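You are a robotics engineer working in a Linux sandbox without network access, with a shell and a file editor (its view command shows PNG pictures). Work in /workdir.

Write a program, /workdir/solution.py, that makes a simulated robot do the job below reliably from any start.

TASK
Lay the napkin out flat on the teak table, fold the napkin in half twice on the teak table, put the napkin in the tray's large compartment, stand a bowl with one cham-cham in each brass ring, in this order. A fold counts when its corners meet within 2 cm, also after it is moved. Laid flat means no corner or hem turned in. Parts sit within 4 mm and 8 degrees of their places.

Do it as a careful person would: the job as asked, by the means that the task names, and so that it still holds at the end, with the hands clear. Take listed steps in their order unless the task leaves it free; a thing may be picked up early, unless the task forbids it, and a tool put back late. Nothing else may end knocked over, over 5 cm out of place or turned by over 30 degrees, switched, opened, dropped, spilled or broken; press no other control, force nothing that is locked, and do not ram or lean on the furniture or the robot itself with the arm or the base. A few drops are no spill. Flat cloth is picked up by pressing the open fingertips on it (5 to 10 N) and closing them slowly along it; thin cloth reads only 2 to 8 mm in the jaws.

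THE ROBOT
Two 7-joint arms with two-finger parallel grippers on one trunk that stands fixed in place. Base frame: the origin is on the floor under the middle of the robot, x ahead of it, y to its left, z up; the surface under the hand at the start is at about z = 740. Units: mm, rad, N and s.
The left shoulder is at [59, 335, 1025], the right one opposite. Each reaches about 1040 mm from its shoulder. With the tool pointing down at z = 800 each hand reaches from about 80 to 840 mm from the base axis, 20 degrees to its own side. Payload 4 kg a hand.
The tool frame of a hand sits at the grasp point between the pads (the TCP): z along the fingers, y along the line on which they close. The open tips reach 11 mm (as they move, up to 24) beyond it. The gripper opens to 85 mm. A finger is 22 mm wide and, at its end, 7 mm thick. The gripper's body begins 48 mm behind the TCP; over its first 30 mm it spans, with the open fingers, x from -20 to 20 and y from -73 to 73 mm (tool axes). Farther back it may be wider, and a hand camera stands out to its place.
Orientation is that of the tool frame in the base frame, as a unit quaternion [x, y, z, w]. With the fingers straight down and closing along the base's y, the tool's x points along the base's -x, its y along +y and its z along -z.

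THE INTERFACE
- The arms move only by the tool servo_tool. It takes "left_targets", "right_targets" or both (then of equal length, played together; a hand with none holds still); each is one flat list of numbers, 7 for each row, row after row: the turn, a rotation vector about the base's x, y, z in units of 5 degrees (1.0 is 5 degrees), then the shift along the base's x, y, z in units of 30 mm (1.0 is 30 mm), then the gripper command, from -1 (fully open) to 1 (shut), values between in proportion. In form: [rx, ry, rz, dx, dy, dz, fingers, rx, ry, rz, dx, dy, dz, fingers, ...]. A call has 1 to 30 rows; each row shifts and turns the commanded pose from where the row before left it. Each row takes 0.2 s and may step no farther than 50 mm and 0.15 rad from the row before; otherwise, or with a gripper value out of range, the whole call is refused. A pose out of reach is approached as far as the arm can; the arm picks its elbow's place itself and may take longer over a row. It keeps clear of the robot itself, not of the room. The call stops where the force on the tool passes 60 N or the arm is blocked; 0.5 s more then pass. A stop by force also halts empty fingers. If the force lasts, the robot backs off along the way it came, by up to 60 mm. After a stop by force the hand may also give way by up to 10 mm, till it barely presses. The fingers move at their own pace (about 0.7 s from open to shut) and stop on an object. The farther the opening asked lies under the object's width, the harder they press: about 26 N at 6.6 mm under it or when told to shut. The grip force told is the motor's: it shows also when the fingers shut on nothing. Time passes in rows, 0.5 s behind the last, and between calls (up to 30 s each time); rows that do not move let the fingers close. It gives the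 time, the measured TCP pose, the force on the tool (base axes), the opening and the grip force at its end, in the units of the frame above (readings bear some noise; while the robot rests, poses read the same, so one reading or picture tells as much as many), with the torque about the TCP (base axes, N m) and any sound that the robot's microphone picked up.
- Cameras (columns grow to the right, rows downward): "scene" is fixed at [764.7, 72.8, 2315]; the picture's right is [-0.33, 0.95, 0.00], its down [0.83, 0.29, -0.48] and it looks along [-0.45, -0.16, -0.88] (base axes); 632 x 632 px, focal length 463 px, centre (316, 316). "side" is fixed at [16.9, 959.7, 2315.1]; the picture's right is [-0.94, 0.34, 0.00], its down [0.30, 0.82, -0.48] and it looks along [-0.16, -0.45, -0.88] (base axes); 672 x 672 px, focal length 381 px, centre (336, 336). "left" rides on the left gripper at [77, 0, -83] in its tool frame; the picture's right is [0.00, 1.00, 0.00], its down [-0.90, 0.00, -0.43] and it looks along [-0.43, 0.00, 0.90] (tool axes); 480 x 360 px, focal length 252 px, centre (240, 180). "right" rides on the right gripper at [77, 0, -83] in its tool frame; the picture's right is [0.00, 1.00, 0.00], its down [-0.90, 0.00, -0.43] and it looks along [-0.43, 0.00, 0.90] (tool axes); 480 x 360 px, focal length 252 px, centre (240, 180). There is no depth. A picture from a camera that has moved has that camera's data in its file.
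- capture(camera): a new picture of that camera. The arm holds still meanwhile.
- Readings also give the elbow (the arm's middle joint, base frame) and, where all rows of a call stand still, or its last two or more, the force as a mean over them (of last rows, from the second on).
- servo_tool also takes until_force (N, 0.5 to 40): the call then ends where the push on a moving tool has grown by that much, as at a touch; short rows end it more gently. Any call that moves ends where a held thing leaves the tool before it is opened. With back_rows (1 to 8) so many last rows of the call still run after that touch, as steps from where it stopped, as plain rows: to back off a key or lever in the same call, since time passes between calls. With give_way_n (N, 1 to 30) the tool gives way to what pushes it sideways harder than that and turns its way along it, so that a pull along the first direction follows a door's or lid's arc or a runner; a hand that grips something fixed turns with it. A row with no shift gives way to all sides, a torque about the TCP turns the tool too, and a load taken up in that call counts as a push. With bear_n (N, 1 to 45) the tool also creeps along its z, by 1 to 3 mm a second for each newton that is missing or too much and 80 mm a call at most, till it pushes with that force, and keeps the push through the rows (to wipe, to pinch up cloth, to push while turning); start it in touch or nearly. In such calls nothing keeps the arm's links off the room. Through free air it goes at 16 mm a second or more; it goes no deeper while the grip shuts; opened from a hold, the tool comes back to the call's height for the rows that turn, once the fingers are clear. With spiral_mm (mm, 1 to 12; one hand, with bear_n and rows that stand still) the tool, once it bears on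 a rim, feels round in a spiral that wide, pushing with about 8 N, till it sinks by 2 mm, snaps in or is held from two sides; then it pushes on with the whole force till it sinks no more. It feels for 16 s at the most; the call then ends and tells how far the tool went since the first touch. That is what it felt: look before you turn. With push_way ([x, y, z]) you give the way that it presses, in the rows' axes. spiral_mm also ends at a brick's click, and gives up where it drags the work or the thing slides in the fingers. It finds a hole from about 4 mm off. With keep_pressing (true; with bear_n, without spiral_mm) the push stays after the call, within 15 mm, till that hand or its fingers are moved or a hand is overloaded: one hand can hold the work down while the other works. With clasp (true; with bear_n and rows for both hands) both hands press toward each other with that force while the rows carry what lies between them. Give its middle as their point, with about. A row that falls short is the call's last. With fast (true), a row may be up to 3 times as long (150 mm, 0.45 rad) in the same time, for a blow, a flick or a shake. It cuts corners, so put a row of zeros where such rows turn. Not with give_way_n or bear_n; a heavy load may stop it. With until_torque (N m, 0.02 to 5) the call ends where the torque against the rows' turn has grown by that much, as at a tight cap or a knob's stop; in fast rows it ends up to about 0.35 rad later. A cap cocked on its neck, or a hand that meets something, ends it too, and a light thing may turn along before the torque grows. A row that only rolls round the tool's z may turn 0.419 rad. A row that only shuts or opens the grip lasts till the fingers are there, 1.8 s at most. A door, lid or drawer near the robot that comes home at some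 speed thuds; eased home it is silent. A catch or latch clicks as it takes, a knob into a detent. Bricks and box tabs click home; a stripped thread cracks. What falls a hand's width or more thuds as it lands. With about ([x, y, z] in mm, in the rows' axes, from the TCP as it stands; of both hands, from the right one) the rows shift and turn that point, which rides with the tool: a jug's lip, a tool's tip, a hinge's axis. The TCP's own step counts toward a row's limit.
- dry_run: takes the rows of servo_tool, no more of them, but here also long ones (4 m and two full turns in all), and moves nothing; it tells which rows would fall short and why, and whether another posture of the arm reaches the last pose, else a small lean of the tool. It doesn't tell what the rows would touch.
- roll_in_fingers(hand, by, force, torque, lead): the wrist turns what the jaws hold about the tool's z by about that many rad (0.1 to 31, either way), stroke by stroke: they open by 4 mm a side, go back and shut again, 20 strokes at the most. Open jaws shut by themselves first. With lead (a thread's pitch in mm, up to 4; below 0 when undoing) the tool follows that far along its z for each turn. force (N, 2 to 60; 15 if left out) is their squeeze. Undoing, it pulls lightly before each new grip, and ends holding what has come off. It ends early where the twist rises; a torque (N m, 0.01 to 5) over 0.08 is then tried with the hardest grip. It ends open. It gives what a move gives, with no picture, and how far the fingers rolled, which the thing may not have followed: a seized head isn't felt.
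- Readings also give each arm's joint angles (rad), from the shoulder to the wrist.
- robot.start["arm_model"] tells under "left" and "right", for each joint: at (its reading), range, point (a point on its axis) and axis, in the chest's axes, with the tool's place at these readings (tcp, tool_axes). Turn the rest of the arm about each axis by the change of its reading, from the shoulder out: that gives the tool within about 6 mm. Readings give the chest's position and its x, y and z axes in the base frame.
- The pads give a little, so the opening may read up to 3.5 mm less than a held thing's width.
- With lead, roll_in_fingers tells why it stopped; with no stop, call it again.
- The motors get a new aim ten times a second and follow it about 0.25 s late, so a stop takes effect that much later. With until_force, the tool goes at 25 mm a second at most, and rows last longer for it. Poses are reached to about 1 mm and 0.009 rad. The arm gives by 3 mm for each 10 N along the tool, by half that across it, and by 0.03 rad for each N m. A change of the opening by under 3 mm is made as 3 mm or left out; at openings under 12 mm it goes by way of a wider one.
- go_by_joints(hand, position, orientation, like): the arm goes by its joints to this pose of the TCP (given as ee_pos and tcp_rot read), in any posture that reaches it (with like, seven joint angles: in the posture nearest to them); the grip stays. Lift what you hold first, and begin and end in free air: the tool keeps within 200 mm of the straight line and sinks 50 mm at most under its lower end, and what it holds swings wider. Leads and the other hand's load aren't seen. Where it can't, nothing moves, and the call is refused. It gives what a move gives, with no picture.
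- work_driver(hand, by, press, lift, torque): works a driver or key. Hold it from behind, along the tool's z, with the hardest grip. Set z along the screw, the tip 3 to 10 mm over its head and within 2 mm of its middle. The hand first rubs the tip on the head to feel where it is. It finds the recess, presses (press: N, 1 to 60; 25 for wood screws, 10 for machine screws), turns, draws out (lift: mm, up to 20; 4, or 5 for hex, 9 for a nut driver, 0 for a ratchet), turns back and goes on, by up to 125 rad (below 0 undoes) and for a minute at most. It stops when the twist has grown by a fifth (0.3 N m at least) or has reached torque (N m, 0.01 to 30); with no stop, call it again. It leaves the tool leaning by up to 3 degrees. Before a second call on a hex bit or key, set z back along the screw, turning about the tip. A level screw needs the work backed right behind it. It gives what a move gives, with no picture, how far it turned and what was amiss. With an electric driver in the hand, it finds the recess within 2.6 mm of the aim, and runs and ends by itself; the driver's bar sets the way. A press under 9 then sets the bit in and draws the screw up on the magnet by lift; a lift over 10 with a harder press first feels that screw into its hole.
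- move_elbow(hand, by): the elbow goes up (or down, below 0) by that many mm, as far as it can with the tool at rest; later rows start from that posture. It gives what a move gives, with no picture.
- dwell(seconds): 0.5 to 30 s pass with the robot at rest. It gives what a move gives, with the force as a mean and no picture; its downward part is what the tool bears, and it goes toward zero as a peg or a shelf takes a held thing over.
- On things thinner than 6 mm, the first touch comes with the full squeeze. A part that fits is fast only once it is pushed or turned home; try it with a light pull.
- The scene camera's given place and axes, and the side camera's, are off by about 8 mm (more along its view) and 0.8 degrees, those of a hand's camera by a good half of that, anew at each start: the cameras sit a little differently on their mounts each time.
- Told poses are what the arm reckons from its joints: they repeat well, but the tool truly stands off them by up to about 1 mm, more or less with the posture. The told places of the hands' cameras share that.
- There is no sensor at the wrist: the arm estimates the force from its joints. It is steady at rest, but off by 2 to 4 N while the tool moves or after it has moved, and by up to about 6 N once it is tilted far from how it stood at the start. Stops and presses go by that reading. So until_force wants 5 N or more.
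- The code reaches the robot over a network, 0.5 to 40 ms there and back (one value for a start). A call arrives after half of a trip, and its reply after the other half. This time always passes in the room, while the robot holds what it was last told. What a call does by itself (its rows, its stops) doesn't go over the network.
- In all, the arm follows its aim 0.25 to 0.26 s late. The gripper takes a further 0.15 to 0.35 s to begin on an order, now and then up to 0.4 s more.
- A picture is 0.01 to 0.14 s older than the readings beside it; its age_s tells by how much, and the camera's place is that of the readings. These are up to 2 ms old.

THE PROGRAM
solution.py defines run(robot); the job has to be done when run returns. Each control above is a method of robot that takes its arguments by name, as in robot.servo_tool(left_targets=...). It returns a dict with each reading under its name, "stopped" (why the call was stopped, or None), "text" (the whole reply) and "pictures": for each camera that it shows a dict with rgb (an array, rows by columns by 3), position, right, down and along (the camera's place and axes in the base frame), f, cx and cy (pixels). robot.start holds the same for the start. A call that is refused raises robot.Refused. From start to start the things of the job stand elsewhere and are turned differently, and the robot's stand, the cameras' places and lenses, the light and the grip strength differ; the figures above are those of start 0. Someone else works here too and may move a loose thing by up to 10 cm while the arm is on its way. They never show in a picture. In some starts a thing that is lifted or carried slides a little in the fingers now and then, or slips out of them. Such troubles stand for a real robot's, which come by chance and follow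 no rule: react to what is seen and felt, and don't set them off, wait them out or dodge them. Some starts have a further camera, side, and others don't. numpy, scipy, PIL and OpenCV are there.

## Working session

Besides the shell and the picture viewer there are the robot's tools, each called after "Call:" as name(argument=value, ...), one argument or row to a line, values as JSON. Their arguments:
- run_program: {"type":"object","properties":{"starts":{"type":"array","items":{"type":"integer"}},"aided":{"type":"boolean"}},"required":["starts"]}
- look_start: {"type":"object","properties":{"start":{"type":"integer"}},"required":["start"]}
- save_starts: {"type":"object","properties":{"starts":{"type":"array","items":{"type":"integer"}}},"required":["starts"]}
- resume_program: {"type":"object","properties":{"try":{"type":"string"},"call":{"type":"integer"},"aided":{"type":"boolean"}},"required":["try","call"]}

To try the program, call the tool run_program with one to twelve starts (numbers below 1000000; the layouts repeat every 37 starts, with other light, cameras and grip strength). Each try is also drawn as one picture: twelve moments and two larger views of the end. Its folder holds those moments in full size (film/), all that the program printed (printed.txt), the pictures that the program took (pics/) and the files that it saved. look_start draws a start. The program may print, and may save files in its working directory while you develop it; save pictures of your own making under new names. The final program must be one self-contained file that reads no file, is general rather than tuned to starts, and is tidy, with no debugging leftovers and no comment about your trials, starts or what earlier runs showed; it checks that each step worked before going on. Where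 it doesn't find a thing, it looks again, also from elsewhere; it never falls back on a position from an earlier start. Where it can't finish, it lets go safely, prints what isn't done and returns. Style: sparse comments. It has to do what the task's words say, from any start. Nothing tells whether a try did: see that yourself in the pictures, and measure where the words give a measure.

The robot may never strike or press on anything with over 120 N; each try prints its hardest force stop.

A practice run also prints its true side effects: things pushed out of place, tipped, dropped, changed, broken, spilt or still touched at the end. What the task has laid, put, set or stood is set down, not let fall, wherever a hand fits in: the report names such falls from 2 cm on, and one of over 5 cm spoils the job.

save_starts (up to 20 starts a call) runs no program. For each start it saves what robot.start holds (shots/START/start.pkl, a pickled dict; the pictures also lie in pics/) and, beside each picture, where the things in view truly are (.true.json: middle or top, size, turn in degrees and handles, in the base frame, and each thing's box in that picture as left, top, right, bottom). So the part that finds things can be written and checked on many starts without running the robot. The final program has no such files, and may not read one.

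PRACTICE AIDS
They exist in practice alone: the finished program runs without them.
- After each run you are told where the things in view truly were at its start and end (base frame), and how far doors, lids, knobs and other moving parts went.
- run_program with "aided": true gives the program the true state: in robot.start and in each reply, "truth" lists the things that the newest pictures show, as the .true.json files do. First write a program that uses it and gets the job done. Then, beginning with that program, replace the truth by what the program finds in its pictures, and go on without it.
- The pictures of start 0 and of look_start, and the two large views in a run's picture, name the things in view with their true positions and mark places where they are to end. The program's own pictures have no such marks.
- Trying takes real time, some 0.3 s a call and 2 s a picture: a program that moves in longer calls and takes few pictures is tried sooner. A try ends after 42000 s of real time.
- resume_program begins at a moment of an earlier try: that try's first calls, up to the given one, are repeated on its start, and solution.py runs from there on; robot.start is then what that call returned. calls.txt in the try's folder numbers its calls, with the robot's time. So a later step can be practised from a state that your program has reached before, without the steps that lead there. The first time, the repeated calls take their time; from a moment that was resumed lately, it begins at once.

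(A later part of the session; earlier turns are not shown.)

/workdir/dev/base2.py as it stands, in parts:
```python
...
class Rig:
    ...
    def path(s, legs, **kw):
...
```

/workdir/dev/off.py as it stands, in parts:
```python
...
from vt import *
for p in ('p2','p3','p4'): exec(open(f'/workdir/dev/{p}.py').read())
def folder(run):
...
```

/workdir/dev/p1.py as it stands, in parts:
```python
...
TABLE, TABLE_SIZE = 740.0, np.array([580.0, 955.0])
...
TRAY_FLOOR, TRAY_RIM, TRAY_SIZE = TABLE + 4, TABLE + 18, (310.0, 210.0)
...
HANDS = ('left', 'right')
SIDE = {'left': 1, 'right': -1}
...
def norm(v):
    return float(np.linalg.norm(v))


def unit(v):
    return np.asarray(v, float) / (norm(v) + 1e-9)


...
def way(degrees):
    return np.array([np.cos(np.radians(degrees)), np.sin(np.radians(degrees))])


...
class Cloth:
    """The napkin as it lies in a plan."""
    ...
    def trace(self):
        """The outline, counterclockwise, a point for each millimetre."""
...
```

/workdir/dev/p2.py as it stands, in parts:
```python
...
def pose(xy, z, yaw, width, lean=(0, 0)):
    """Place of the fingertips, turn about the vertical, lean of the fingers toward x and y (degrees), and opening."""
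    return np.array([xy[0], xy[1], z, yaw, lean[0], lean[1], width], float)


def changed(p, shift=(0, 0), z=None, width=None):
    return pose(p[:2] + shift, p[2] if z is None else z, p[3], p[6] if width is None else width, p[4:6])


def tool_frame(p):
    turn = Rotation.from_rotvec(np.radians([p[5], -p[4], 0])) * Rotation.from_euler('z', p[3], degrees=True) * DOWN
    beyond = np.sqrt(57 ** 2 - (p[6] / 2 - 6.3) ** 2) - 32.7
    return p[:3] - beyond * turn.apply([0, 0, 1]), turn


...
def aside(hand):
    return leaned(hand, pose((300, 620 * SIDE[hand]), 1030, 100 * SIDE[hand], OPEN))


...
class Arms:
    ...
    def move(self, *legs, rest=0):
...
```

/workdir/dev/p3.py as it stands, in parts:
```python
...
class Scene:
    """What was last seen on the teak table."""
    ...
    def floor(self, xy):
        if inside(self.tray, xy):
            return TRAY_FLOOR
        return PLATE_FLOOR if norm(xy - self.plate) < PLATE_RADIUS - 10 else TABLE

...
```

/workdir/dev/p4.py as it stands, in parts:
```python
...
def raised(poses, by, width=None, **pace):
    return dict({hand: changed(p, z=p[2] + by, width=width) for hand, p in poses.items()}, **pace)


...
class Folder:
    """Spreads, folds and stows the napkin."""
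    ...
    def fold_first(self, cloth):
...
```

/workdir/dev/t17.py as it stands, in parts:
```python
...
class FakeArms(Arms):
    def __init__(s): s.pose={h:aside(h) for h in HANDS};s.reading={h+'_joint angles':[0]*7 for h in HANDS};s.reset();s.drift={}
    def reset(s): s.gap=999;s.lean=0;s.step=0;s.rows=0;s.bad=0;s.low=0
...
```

```bash
cd /workdir; cat dev/x14.py; sed -n 1,200p dev/emb.py; python3 -c "import mujoco" 2>&1; which gcc cc g++ clang tcc; python3 -c "import numba" 2>&1 | tail -1; nproc
```

```text
def truth(robot, what, origin=(0, 0, 0)):
    rep = robot.r.capture(camera='scene'); D['calls'] += 1
    c = np.array([t for t in rep['truth'] if t['name'] == 'napkin'][0]['own_corners'])
    log('RESULT', what, (c - origin).round().astype(int).tolist(), [D['arms'].width(h) for h in HANDS])
    return c
def fold2(f, cloth, robot, lean=0, lean2=0, inset=22, hanging=186, brush=110):
    arms = f.arms
    near_right, far_right, far_left, near_left = cloth.quadrangle()
    out, hand = left_of(unit(near_right + far_right - far_left - near_left)), nearer_hand(cloth.centre)
    grip = f.grip(hand, (near_right + near_left) / 2 + inset * out, heading(out) + 180 * SIDE[hand], PINCH, lean * out)
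    f.hover({hand: grip})
    grip = f.centred(hand, grip)
    f.pinch({hand: grip})
    end, ahead = np.array([max(f.front + 120, grip[0] + 40), f.scene.tray[1, 1] + 75]), way(-90)
    hold, f.scene.napkin = Hold({hand: pose(grip, 0, grip[3], 0, lean2 * out)}), end - 80 * ahead
    lift, hold = hold.at(hold.centre + 70 * out, hanging + 28, step=20), hold.but(turn=-heading(out))
    start, *legs = hold.laying(end, ahead, hanging, brush, 13)
    arms.move(lift, dict(raised({hand: start[hand]}, 14), step=20), {'rows': 3})
    truth(robot, 'hung', (*arms.pose[hand][:2], 741))
    other = OTHER[hand]
    with contextlib.suppress(Trouble):
        at = np.array([*arms.pose[hand][:2], 830])
        arms.move(*arms.route(arms.pose, {other: side_pose(other, at, -90 * SIDE[other] + 35 * SIDE[other], 330, 50)}), rest=1); arms.look(other)
        arms.move(*arms.route(arms.pose, {other: aside(other)}))
    arms.move(start, *legs)
    truth(robot, 'laid', (*end, 741))
    arms.move(dict(hold.at(end + 12 * ahead, 13, 24), rows=2), {}, {}, hold.at(end + 43 * ahead, 16, 24, step=12), hold.at(end + 43 * ahead, 60, 24))
    D['last'] = 'fold2'
def trial(robot):
    scene, f = resumed(robot); arms = scene.arms
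    V = RUN - 55; D['tag'] = f' V{V}'
    cloth = scene.look_at_napkin()
    fold2(f, cloth, robot, **[dict(), dict(lean=22, lean2=-20, inset=24), dict(lean=0, lean2=-20, inset=34, hanging=180)][V])
    cloth = scene.look_at_napkin()
    f.stow(cloth); scene.look_at_napkin()
# usage: emb.py state.pkl... -> dev/states.py  (states as literals, keyed by (start, call))
import sys,pickle,base64,re
out={}
for f in sys.argv[1:]:
    s=int(f.split('start')[1].split('/')[0]);out[s]=base64.b64encode(open(f,'rb').read()).decode()
open('/workdir/dev/states.py','w').write('STATES = '+repr(out)+'''
def resumed(robot):
    import base64
    d = pickle.loads(base64.b64decode(STATES[START]))
    arms = Arms.__new__(Arms); arms.robot, arms.reading, arms.offsets, arms.pose = robot, dict(robot.start), d['offsets'], d['pose']; D['arms'] = arms; arms.drift, arms.wall = {}, d['table'][1, 0] + 5
    scene = Scene(arms)
    for k in ('table', 'tray', 'plate', 'bowls', 'napkin'): setattr(scene, k, d[k])
    return scene, Folder(scene, Server(scene))
def side_pose(hand, at, direction, distance=300, lean=60):
    d = way(direction); p = pose((0, 0), 0, nearest([direction + 180 + k * 360 for k in (-1, 0, 1)], 180 * SIDE[hand]), OPEN, lean * d)
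    tcp, turn = tool_frame(p)
    p[:3] = at - turn.apply(CAMERA_AT + distance * np.array([-0.174, 0, 0.985])) - tcp
    return p
''')
ModuleNotFoundError: No module named 'numba'
2which: no gcc in (/usr/local/sbin:/usr/local/bin:/usr/sbin:/usr/bin:/sbin:/bin)
which: no cc in (/usr/local/sbin:/usr/local/bin:/usr/sbin:/usr/bin:/sbin:/bin)
which: no g++ in (/usr/local/sbin:/usr/local/bin:/usr/sbin:/usr/bin:/sbin:/bin)
which: no clang in (/usr/local/sbin:/usr/local/bin:/usr/sbin:/usr/bin:/sbin:/bin)
which: no tcc in (/usr/local/sbin:/usr/local/bin:/usr/sbin:/usr/bin:/sbin:/bin)
```

```bash
cd /workdir; python3 -c "
import mujoco;print(mujoco.__version__)"; python3 --version; nproc; free -g | head -2; python3 -m pip list 2>/dev/null | head -60
```

```text
3.10.0
Python 3.13.15
2
               total        used        free      shared  buff/cache   available
Mem:               3           0           3           0           0           3
```

```bash
mkdir -p /workdir/sim; cd /workdir
cat > sim/m.py <<'E'
# my own toy model of napkin + two grippers, driven by the same Folder code
import os;os.environ['OMP_NUM_THREADS']='1';os.environ['OPENBLAS_NUM_THREADS']='1'
import sys,time,pickle,mujoco
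for p in ('p1','p2','p3','p4'): exec(open(f'/workdir/dev/{p}.py').read())
np.set_printoptions(precision=1,suppress=True,linewidth=200)
N=17;CORN=[(N-1,0),(N-1,N-1),(0,N-1),(0,0)]
def xml(young=3e5,mass=.02,mu=.5,table=.5,dt=.002,tray=(0,0),its=30,flip=1,rad=.0007,damp=.0002,solver='CG',**k):
    g=''.join(f'''<body name="m{h}" mocap="true" pos="0 {s} 1"/><body name="h{h}" pos="0 {s} 1" gravcomp="1"><freejoint/><inertial pos="0 0 0" mass="1" diaginertia=".01 .01 .01"/>'''+
      ''.join(f'''<body gravcomp="1"><joint name="j{h}{k}" type="slide" axis="0 {sg} 0" damping="60" armature=".3" range="0 .05"/><geom type="box" size=".011 .0035 .022" pos="0 {sg*.0035} -.022" mass=".05" friction="1.2" contype="2" conaffinity="5" solref=".005 1" solimp=".95 .99 .001" priority="1"/></body>''' for k,sg in((0,1),(1,-1)))+'</body>' for h,s in SIDE.items())
    tx,ty=np.array(tray)/1e3
    t=''.join(f'<geom type="box" pos="{tx+x} {ty+y} {.74+z/2}" size="{a} {b} {z/2}" friction="{table}" contype="1" conaffinity="0"/>' for x,y,a,b,z in((0,0,.155,.105,.004),(0,.103,.155,.002,.018),(0,-.103,.155,.002,.018),(.153,0,.002,.105,.018),(-.052,0,.002,.105,.018)))
    pts=' '.join(f'{(i-8)*.0194} {(j-8)*.0194} 0' for i in range(N) for j in range(N));el=[]
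    for i in range(N-1):
        for j in range(N-1):
            a,b,c,d=i*N+j,(i+1)*N+j,(i+1)*N+j+1,i*N+j+1
            el+=[a,b,d,b,c,d] if flip else [a,b,c,a,c,d]
    return f'''<mujoco><size memory="200M"/><option timestep="{dt}" solver="{solver}" iterations="{its}" tolerance="1e-6" jacobian="sparse" integrator="Euler" cone="{k.get('cone','pyramidal')}" impratio="{k.get('imp',1)}"/>
<default><geom solref=".005 1"/></default><worldbody><geom type="plane" size="2 2 .1" pos="0 0 .74" friction="{table}" contype="1" conaffinity="0"/>{t}{g}
<flexcomp name="c" type="direct" dim="2" point="{pts}" element="{' '.join(map(str,el))}" radius="{rad}" mass="{mass}" pos="0 0 0">
<edge equality="true" solref=".004 1" solimp=".95 .99 .001" damping="0"/><elasticity young="{young}" poisson="0" thickness=".001" elastic2d="bend" damping="{damp}"/>
<contact contype="4" conaffinity="7" selfcollide="auto" internal="false" friction="{mu}" solref=".005 1" solimp=".95 .99 .001" condim="3"/></flexcomp></worldbody>
<equality>{''.join(f'<weld body1="m{h}" body2="h{h}" solref=".035 1" solimp=".2 .2 .001"/><joint joint1="j{h}0" joint2="j{h}1" solref=".005 1"/>' for h in HANDS)}</equality>
<actuator>{''.join(f'<position joint="j{h}{k}" kp="8000" forcerange="-30 30" forcelimited="true"/>' for h in HANDS for k in(0,1))}</actuator></mujoco>'''
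class Toy(Arms):
    def __init__(s,**k):
        s.m=mujoco.MjModel.from_xml_string(xml(**k));s.d=mujoco.MjData(s.m);s.pose={h:aside(h) for h in HANDS};s.drift={};s.wall=9999;s.snaps=[];s.T=.2
        s.reading={h+'_joint angles':[0]*7 for h in HANDS};s.b=s.m.flex_vertbodyid;s.qa=s.m.jnt_qposadr[s.m.body_jntadr[s.b]][0];s.m.dof_damping[16:]=k.get('air',2e-5)
        s.put(s.pose)
    def aim(s,h,p):
        i=HANDS.index(h);s.d.mocap_pos[i]=p[:3]/1e3;s.d.mocap_quat[i]=np.roll(tool_frame(p)[1].as_quat(),1);s.d.ctrl[2*i:2*i+2]=p[6]/2e3-.002*(p[6]<1)
    def put(s,poses):
        for h,p in poses.items():
            i=HANDS.index(h);s.aim(h,p);s.d.qpos[9*i:9*i+9]=*s.d.mocap_pos[i],*s.d.mocap_quat[i],p[6]/2e3,p[6]/2e3;s.pose[h]=p;s.reading[h+'_ee_pos']=tool_frame(p)[0]
    def travel(s,t): s.put({h:t.get(h,aside(h)) for h in HANDS})
    @property
    def v(s): return 1e3*(s.d.qpos[s.qa:].reshape(-1,3)+s.m.body_pos[s.b]).reshape(N,N,3)
    def set(s,v): s.d.qpos[s.qa:]=(v.reshape(-1,3)/1e3-s.m.body_pos[s.b]).ravel();s.d.qvel[:]=0
    def width(s,h): i=HANDS.index(h);return max(1.01,1e3*s.d.qpos[9*i+7:9*i+9].sum())
    def force(s,h):
        i=HANDS.index(h);return s.d.efc_force[s.d.efc_type==0][7*i:7*i+3]*1.0 if 0 else (s.d.qpos[9*i:9*i+3]-s.d.mocap_pos[i])*3300
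    def wait(s,t): mujoco.mj_step(s.m,s.d,int(t/s.m.opt.timestep))
    def snap(s,tag=''): s.snaps.append((tag,s.v.copy(),{h:(s.d.qpos[9*i:9*i+9].copy()) for i,h in enumerate(HANDS)}))
    def play(s,path):
        k=10
        for a,b in zip(path,path[1:]):
            for j in range(k):
                for h in b: s.aim(h,a[h]+(b[h]-a[h])*(j+1)/k)
                s.wait(s.T/k+1e-9)
            s.snap()
        s.wait(.2);s.pose.update(path[-1]);s.reading.update({h+'_ee_pos':tool_frame(p)[0] for h,p in path[-1].items()})
    def corners(s): return np.array([s.v[c] for c in CORN])
    def meet(s): q=s.corners();return [round(norm(q[i]-q[j])) for i,j in((0,1),(1,2),(2,3),(3,0),(0,2),(1,3))]
class Seen:
    def __init__(s,arms):
        v=arms.v.reshape(-1,3);s.centre=v[:,:2].mean(0);m=np.zeros((1400,1400),'u1')
        for e in arms.m.flex_elem.reshape(-1,3): cv2.fillPoly(m,[np.round(v[e,:2]+(0,700)).astype('i')[:,::-1].copy()],1)
        s.mask=m>0;s.plan=type('P',(),dict(origin=np.array([0,-700.]),scale=1));s.outline=Cloth.trace(s);s.area=m.sum()
    quadrangle=Cloth.quadrangle
def world(c=(583,-42),**k):
    c=np.array(c,float);arms=Toy(tray=c+(-100,-308),**k);sc=Scene(arms);sc.table=c+np.outer((-.5,.5),TABLE_SIZE);sc.tray=c+(-100,-308)+np.outer((-.5,.5),TRAY_SIZE);sc.plate=c+(0,300);sc.bowls=[]
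    f=Folder(sc,None);f.centred=lambda h,g:g
    v=arms.v;v[...,:2]+=f.middle;v[...,2]=740.8;arms.set(v);return arms,f
def draw(arms,snaps,views=((0,90),(-35,25)),size=230,name='/workdir/dev/t.png',cols=8,half=150):
    el=arms.m.flex_elem.reshape(-1,3);ims=[];ij=np.mgrid[:N,:N].reshape(2,-1).T[el].mean(1)
    col=np.array([(235,90,80),(90,200,90),(100,130,245),(230,120,230)])[np.select([(ij[:,0]>8)&(ij[:,1]<8),ij[:,0]>8,ij[:,1]>8],[0,1,2],3)]
    for tag,v,hands in snaps:
        v=v.reshape(-1,3);c=(v.max(0)+v.min(0))/2;colm=[]
        for az,elv in views:
            d=np.array([*(np.cos(np.radians(elv))*way(az)),-np.sin(np.radians(elv))]);r=np.array([*way(az-90),0]);u=np.cross(r,d);k=size/2/half
            px=lambda p:np.round(16*(np.stack([(p-c)@r,-(p-c)@u],-1)*k+size/2)).astype('i')
            im=np.full((size,size,3),50,'u1')
            for t in np.arange(-200,201,50):
                for a,b in(((t,-200),(t,200)),((-200,t),(200,t))): cv2.line(im,*map(tuple,px(np.array([[*(c[:2]+a),740],[*(c[:2]+b),740]]))),(75,75,75),1,cv2.LINE_AA,4)
            zb=np.full((size,size),1e9);P=px(v)/16;dep=v@d;n=np.cross(v[el[:,1]]-v[el[:,0]],v[el[:,2]]-v[el[:,0]]);n/=np.linalg.norm(n,axis=1)[:,None]+1e-9
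            for e,cc,nn in zip(el,col,n):
                p=P[e];lo=np.maximum(np.floor(p.min(0)).astype(int),0);hi=np.minimum(np.ceil(p.max(0)).astype(int)+1,size);M=np.c_[p,np.ones(3)]
                if (hi<=lo).any() or abs(np.linalg.det(M))<1e-3: continue
                X,Y=np.meshgrid(np.arange(lo[0],hi[0]),np.arange(lo[1],hi[1]));w=np.dstack([X,Y,np.ones(X.shape)])@np.linalg.inv(M);z=w@dep[e];sl=(slice(lo[1],hi[1]),slice(lo[0],hi[0]))
                ok=(w>-.02).all(-1)&(z<zb[sl]);zb[sl][ok]=z[ok];im[sl][ok]=(cc*(.45+.55*abs(nn@unit(d+.6*r-.6*u)))*(1-.25*(w.min(-1)<.05))[...,None])[ok]
            for q in hands.values():
                R=Rotation.from_quat(np.roll(q[3:7],-1))
                for sg in(1,-1): cv2.polylines(im,[px(q[:3]*1e3+R.apply([(x,sg*(q[7]*1e3+3),z) for x,z in((-11,-44),(-11,0),(11,0),(11,-44))]))],0,(255,255,0),1,cv2.LINE_AA,4)
            colm.append(im)
        im=np.vstack(colm);cv2.putText(im,tag,(3,13),0,.42,(255,255,255),1);ims.append(im)
    ims+=[ims[0]*0]*(-len(ims)%cols);cv2.imwrite(name,np.vstack([np.hstack(ims[i:i+cols]) for i in range(0,len(ims),cols)])[...,::-1])
def some(snaps,n,a=0): return [(f'{i} '+snaps[i][0],)+snaps[i][1:] for i in np.linspace(a,len(snaps)-1,n).round().astype(int)]
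E
cat > sim/a.py <<'E'
exec(open('/workdir/sim/m.py').read())
arms,f=world(**eval('dict(%s)'%' '.join(sys.argv[1:])));t=time.time();arms.wait(.3);print(time.time()-t,arms.d.ncon,arms.v[...,2].min(),arms.v[...,2].max())
f.fold_first(Seen(arms));arms.wait(.3);arms.snap()
print(time.time()-t,arms.d.time,arms.d.ncon,arms.corners(),arms.meet(),arms.v[...,2].max(),arms.v[...,2].min())
pickle.dump(arms.v,open('/workdir/sim/strip.pkl','wb'));draw(arms,some(arms.snaps,16),views=((90,10),(40,30)),half=190)
E
timeout 550 python3 sim/a.py
```

```text
0.1707773208618164 50 737.0223165502905 744.4686960556227
24.15738797187805 16.2000000000019 59 [[ 191.5  127.2  742.6]
 [ 234.8   13.1  740.5]
 [ 247.3 -176.7  772.5]
 [ 216.9  -78.1  739.6]] [122, 193, 108, 207, 310, 93] 801.8814354594143 739.4478188349746
```

```bash
cd /workdir; python3 - <<'E'
s=open('sim/m.py').read()
a=s.index('<flexcomp');b=s.index('<actuator>')
s=s[:a]+'''{pts}</worldbody><deformable><flex name="c" dim="2" body="{' '.join(f'v{i}' for i in range(N*N))}" vertex="{'0 0 0 '*N*N}" element="{' '.join(map(str,el))}" radius="{rad}">
<elasticity young="{young}" poisson="0" thickness=".001" elastic2d="bend" damping="{damp}"/>
<contact contype="4" conaffinity="6" selfcollide="auto" internal="false" friction="{mu}" solref=".005 1" solimp=".95 .99 .001" condim="3"/></flex></deformable>
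<equality><flex flex="c" solref=".004 1" solimp="{k.get('soft',.95)} .99 .001"/>{''.join(f'<weld body1="m{h}" body2="h{h}" solref=".035 1" solimp=".2 .2 .001"/><joint joint1="j{h}0" joint2="j{h}1" solref=".005 1"/>' for h in HANDS)}</equality>
'''+s[b:]
s=s.replace("""pts=' '.join(f'{(i-8)*.0194} {(j-8)*.0194} 0' for i in range(N) for j in range(N))""","""pts=''.join(f'<body name="v{i*N+j}" pos="{(i-8)*.0194} {(j-8)*.0194} 0"><joint type="slide" axis="1 0 0"/><joint type="slide" axis="0 1 0"/><joint type="slide" axis="0 0 1"/><geom size="{rad}" mass="{mass/N/N}" friction=".01" contype="0" conaffinity="1"/></body>' for i in range(N) for j in range(N))""")
open('sim/m.py','w').write(s)
E
timeout 550 python3 sim/a.py
```

```text
0.12246513366699219 289 740.6957304553857 740.6957304553857
7.794464588165283 16.2000000000019 227 [[ 640.5 -248.9  742.3]
 [ 590.8   57.3  740.7]
 [ 284.2    7.4  740.7]
 [ 453.8 -216.7  740.7]] [310, 311, 281, 189, 439, 306] 766.8522416481741 740.6584221610074
```

View /workdir/dev/t.png

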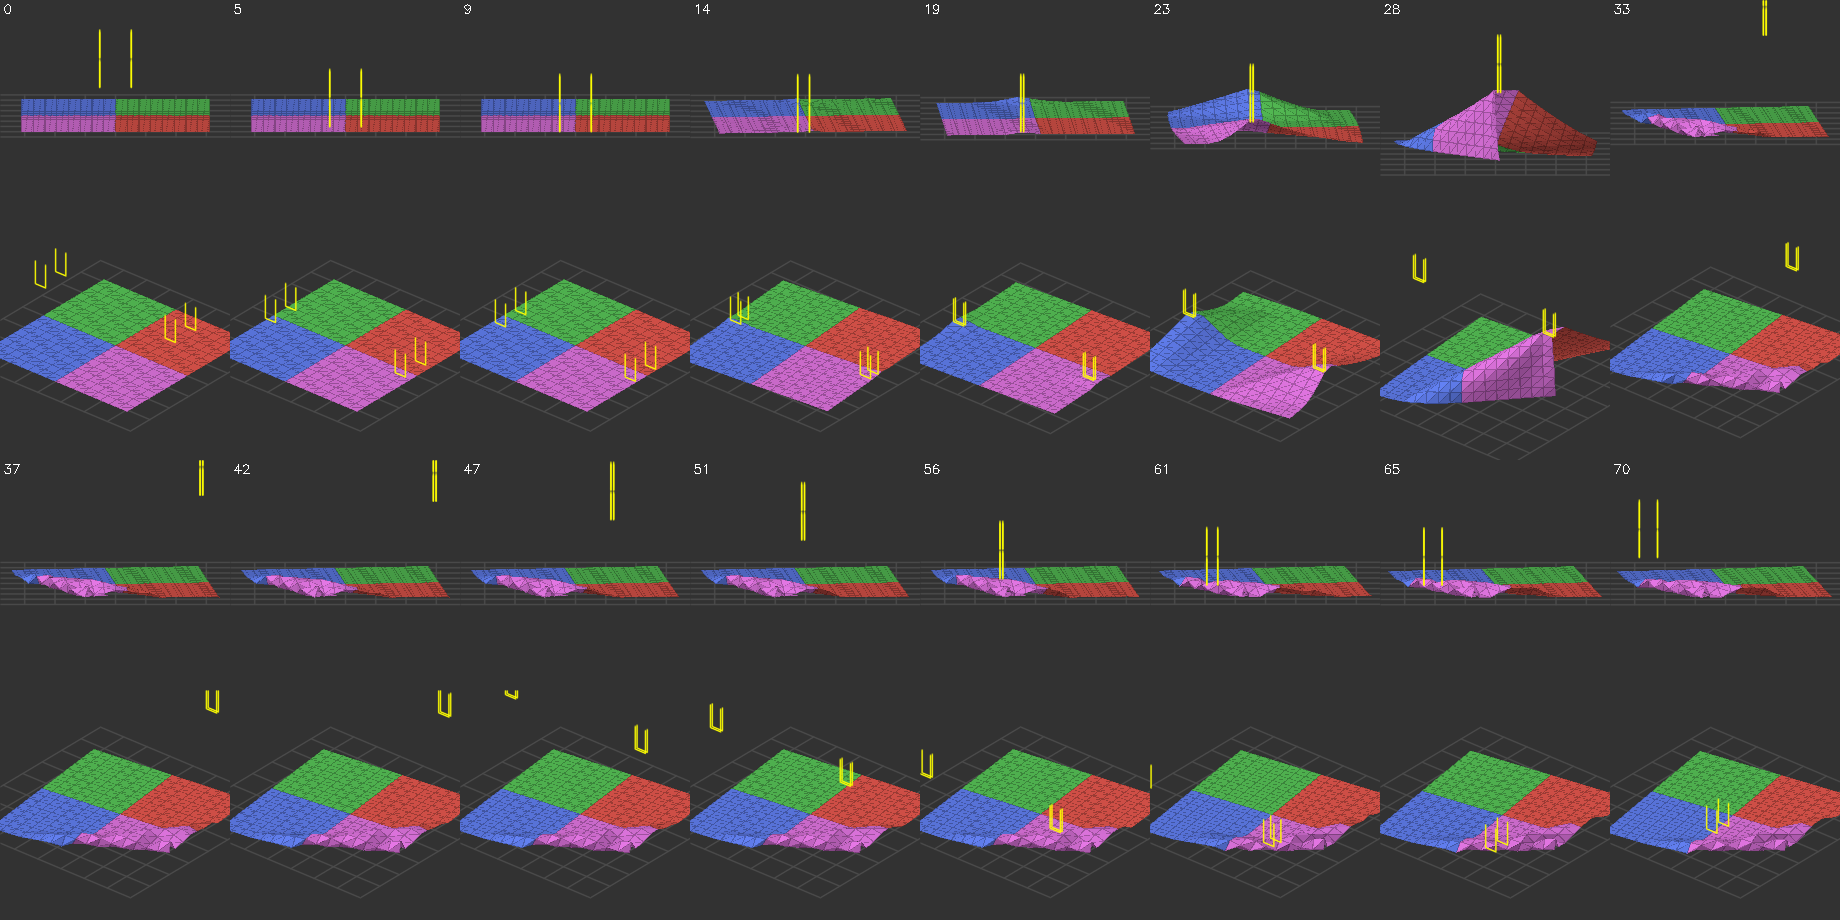

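```bash
cd /workdir; python3 - <<'E'
s=open('sim/m.py').read()
s=s.replace('''conaffinity="5" solref=".005 1" solimp=".95 .99 .001" priority="1"''','''conaffinity="5" solref=".004 1" solimp="{hard} {hard} .001" priority="1"''')
s=s.replace("solver='CG',","solver='Newton',hard=.9995,")
s=s.replace('<default><geom solref=".005 1"/></default>','<default><geom solref=".004 1" solimp="{hard} {hard} .001"/></default>')
open('sim/m.py','w').write(s)
E
timeout 550 python3 sim/a.py
```

```text
0.24657058715820312 289 740.6999877374998 740.6999877374998
32.9531774520874 16.2000000000019 289 [[ 640.6 -207.7  740.7]
 [ 635.8  102.7  740.7]
 [ 325.4   97.6  740.7]
 [ 330.2 -212.8  740.7]] [310, 310, 310, 310, 439, 439] 740.6999877375001 740.6999877374998
```

View /workdir/dev/t.png

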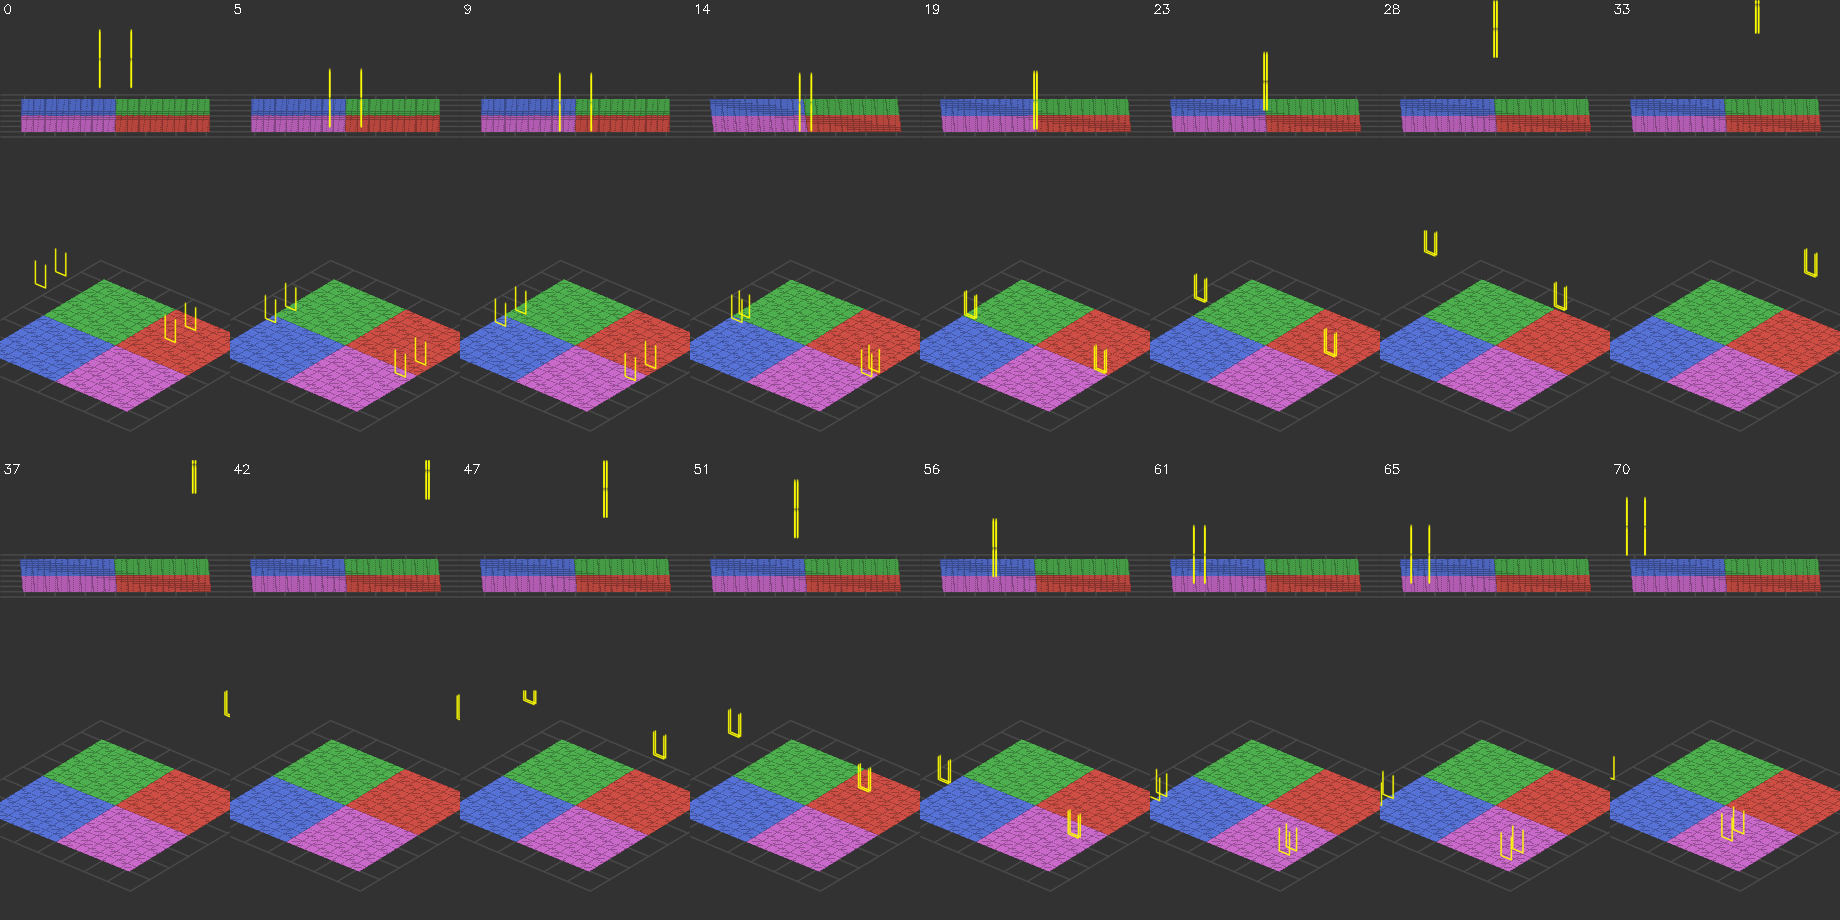

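```bash
cd /workdir; python3 - <<'E'
s=open('sim/m.py').read()
s=s.replace("solver='Newton',hard=.9995,","solver='CG',hard=.97,")
s=s.replace("</equality>","""{''.join(f'<connect body1="v{i}" body2="h{h}" anchor="0 0 0" active="false" solref=".004 1" solimp=".99 .99 .001"/>' for h in HANDS for i in range(24))}</equality>""")
s=s.replace("s.d.ctrl[2*i:2*i+2]=p[6]/2e3-.002*(p[6]<1)","s.d.ctrl[2*i:2*i+2]=max(p[6],s.shut)/2e3")
s=s.replace("s.snaps=[];","s.snaps=[];s.shut=k.get('shut',3.5);s.glued={};")
s=s.replace("""            s.snap()
        s.wait(.2)""","""            s.snap()
            for h in b: s.glue(h,a[h][6]<.5 and b[h][6]<.5,b[h][6]>.5)
        s.wait(.2)""")
s=s.replace("    def play(s,path):","""    def glue(s,h,on,off):
        i=HANDS.index(h);e=s.m.neq-48+24*i
        if off: s.d.eq_active[e:e+24]=0;s.glued.pop(h,0)
        elif on and h not in s.glued:
            q=s.d.qpos[9*i:9*i+7];loc=Rotation.from_quat(np.roll(q[3:],-1)).inv().apply(s.v.reshape(-1,3)-1e3*q[:3])
            ids=np.flatnonzero((abs(loc[:,0])<17)&(abs(loc[:,1])<s.shut/2+4)&(loc[:,2]<2)&(loc[:,2]>-44))[:24];s.glued[h]=ids
            if os.environ.get('V'): print(h,[divmod(int(j),N) for j in ids],loc[ids].round().tolist())
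            for n,j in enumerate(ids): s.m.eq_obj1id[e+n]=s.b[j];s.m.eq_data[e+n,:6]=0,0,0,*loc[j]/1e3;s.d.eq_active[e+n]=1
    def play(s,path):""")
open('sim/m.py','w').write(s)
E
V=1 timeout 550 python3 sim/a.py
```

```text
0.12416315078735352 289 740.6992651405284 740.6992651405287
left [(7, 15), (7, 16)] [[6.0, 1.0, -1.0], [-14.0, -1.0, -1.0]]
right [(7, 0), (7, 1), (8, 1), (9, 0), (9, 1)] [[-7.0, -1.0, -21.0], [12.0, -4.0, -18.0], [4.0, 1.0, -1.0], [-14.0, -1.0, -21.0], [5.0, 1.0, -20.0]]
12.845375299453735 18.60000000000057 163 [[ 454.1 -244.3  747.8]
 [ 548.5   49.4  740.7]
 [ 511.7   58.7  740.7]
 [ 409.8 -234.9  740.5]] [309, 38, 311, 46, 309, 316] 807.1308912849247 740.5184653492521
```

View /workdir/dev/t.png

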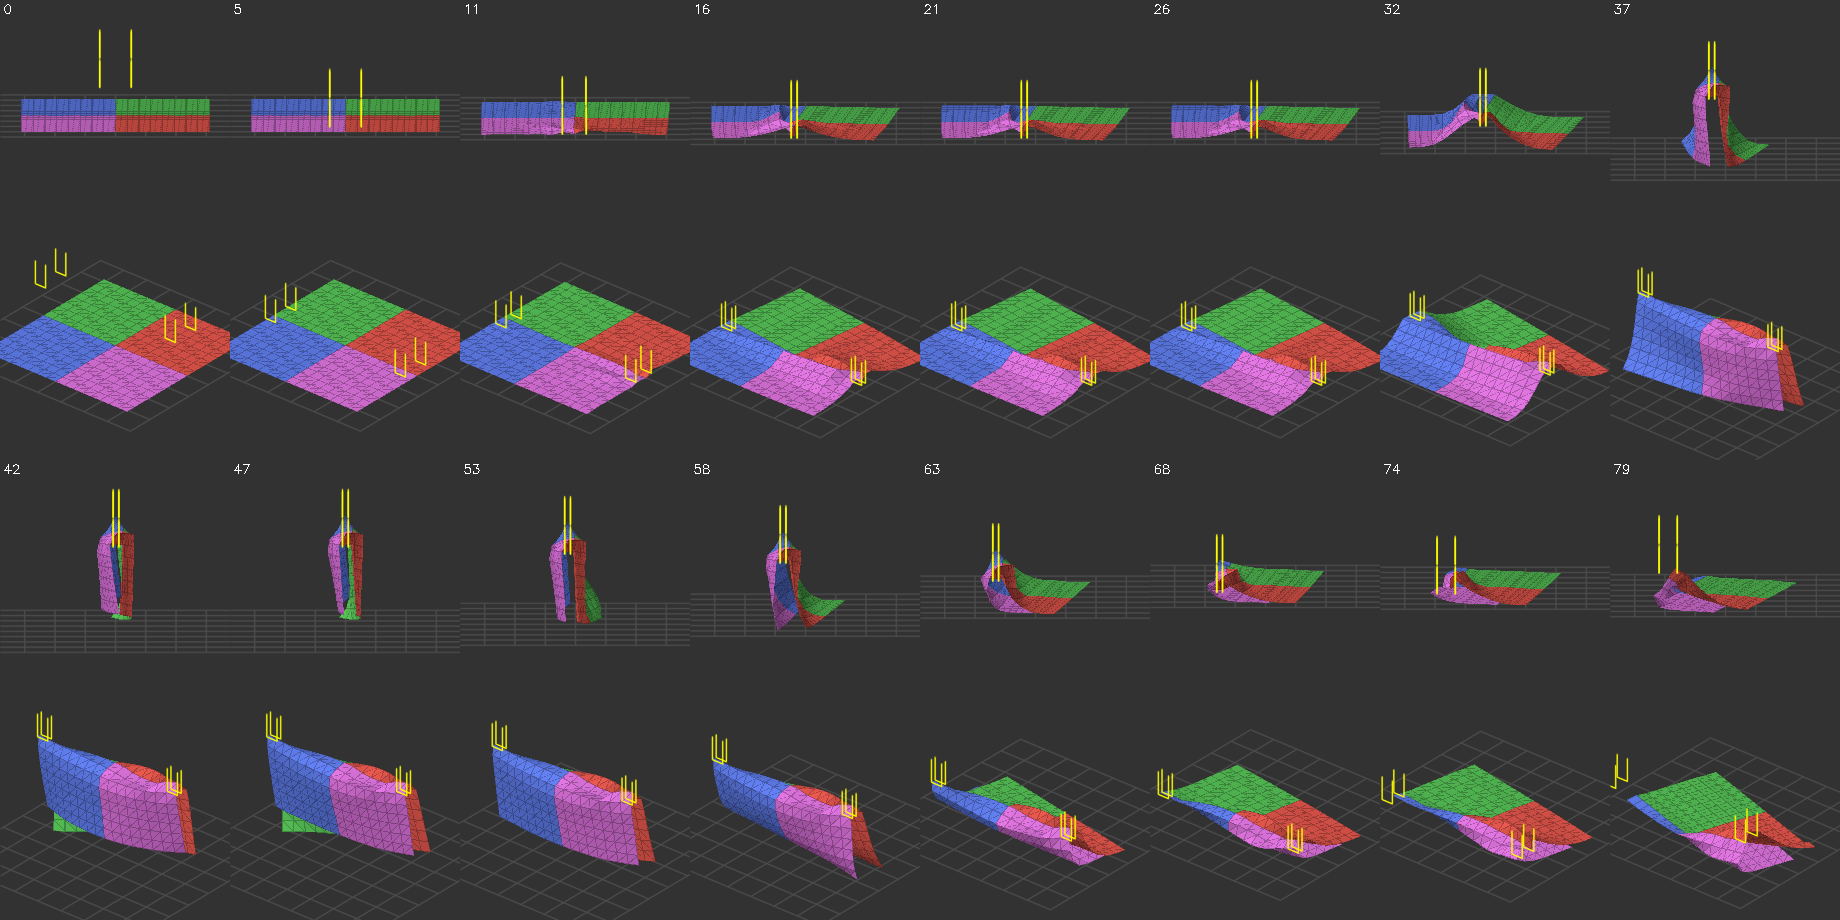

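```bash
cd /workdir; python3 - <<'E'
s=open('sim/m.py').read()
a=s.index("    def glue(s");b=s.index("    def play(s")
s=s[:a]+'''    def feel(s,h,on):
        i=HANDS.index(h);g=[j for j in range(s.m.ngeom) if s.m.body_rootid[s.m.geom_bodyid[j]]==s.m.body('h'+h).id]
        s.m.geom_contype[g]=2*on;s.m.geom_conaffinity[g]=5*on
    def glue(s,h,width):
        e=s.m.neq-48+24*HANDS.index(h)
        if width>.5 and h in s.glued: s.d.eq_active[e:e+24]=0;s.glued.pop(h)
        if width>11: s.feel(h,1)
    def pin(s,h,ids,world):
        i=HANDS.index(h);e=s.m.neq-48+24*i;q=s.d.qpos[9*i:9*i+7];loc=Rotation.from_quat(np.roll(q[3:],-1)).inv().apply(world/1e3-q[:3]);s.glued[h]=ids
        for n,j in enumerate(ids): s.m.eq_obj1id[e+n]=s.b[j];s.m.eq_data[e+n,:6]=0,0,0,*loc[n];s.d.eq_active[e+n]=1
    def ideal(s,grips,still=None,top=()):
        s.put(grips);v=s.v.reshape(-1,3).copy();plan={}
        for h,g in grips.items():
            s.feel(h,0);a,c=way(g[3]),way(g[3]+90);x,y=(v[:,:2]-g[:2])@a,(v[:,:2]-g[:2])@c;band=abs(x)<17
            y0=y[band][np.argmin(abs(y[band]))];ids=np.flatnonzero(band&(abs(y-y0)<27));k=np.round((y[ids]-y0)/19.4)
            lay=np.array([sum((abs(x[ids]-x[j])<9.7)&(k==kj)&(v[ids,2]<v[j,2])) for j,kj in zip(ids,k)])
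            if h in top: ids,k,lay=ids[lay>0],k[lay>0],lay[lay>0]*0
            plan[h]=ids,k,lay,g[:2]+np.outer(x[ids],a),c,y0,(still[h]*g[6]/2 if still else np.zeros(2))
            if os.environ.get('V'): print(h,[divmod(int(j),N) for j in ids],lay)
        for t in np.linspace(0,1,60):
            for h,(ids,k,lay,base,c,y0,sh) in plan.items():
                s.aim(h,changed(grips[h],t*sh,width=(1-t)*grips[h][6]));half=(1-t)*19.4+t*(.8+1.6*lay)
                w=np.c_[base+np.outer(k*half+(1-t)*y0,c)+t*sh,740.8+1.5*lay+(k==0)*np.sqrt(19.4**2-((1-t)*19.4+t*1.5)**2)]
                u=min(1,5*t);s.pin(h,ids,u*w+(1-u)*v[ids])
            s.wait(.02)
        s.pose.update({h:changed(g,plan[h][-1],width=0) for h,g in grips.items()});s.snap('shut');s.move(raised(dict((h,s.pose[h]) for h in grips),22,step=9))
'''+s[b:]
s=s.replace("s.glue(h,a[h][6]<.5 and b[h][6]<.5,b[h][6]>.5)","s.glue(h,b[h][6])").replace("f.centred=lambda h,g:g","f.centred=lambda h,g:g;f.pinch=arms.ideal")
open('sim/m.py','w').write(s)
E
V=1 timeout 550 python3 sim/a.py & (cd /workdir; sed 's/dev\/t.png/dev\/t1.png/' sim/m.py > sim/m1.py; sed 's/m.py/m1.py/;s/strip.pkl/strip1.pkl/' sim/a.py > sim/a1.py; timeout 500 python3 sim/a1.py young=3e4); wait
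```

```text
0.11975359916687012 289 740.6992651405284 740.6992651405287
left [(7, 15), (7, 16), (8, 15), (8, 16), (9, 15), (9, 16)] [0 0 0 0 0 0]
right [(7, 0), (7, 1), (8, 0), (8, 1), (9, 0), (9, 1)] [0 0 0 0 0 0]
14.418489933013916 12.600000000000877 51 [[ 227.6   13.9  775.6]
 [ 266.3 -113.   754.9]
 [ 250.8 -223.   807.5]
 [ 276.7 -107.7  781.8]] [134, 123, 121, 131, 240, 29] 807.4522976048295 740.026635072686
0.1194760799407959 289 740.6992500209208 740.6992500209302
16.744373083114624 12.600000000000877 165 [[ 505.3 -210.9  741.3]
 [ 506.8   99.2  743.4]
 [ 507.3   98.7  740.7]
 [ 505.4 -211.8  741.5]] [310, 3, 310, 1, 310, 311] 743.7190443676709 740.3440376544581
```

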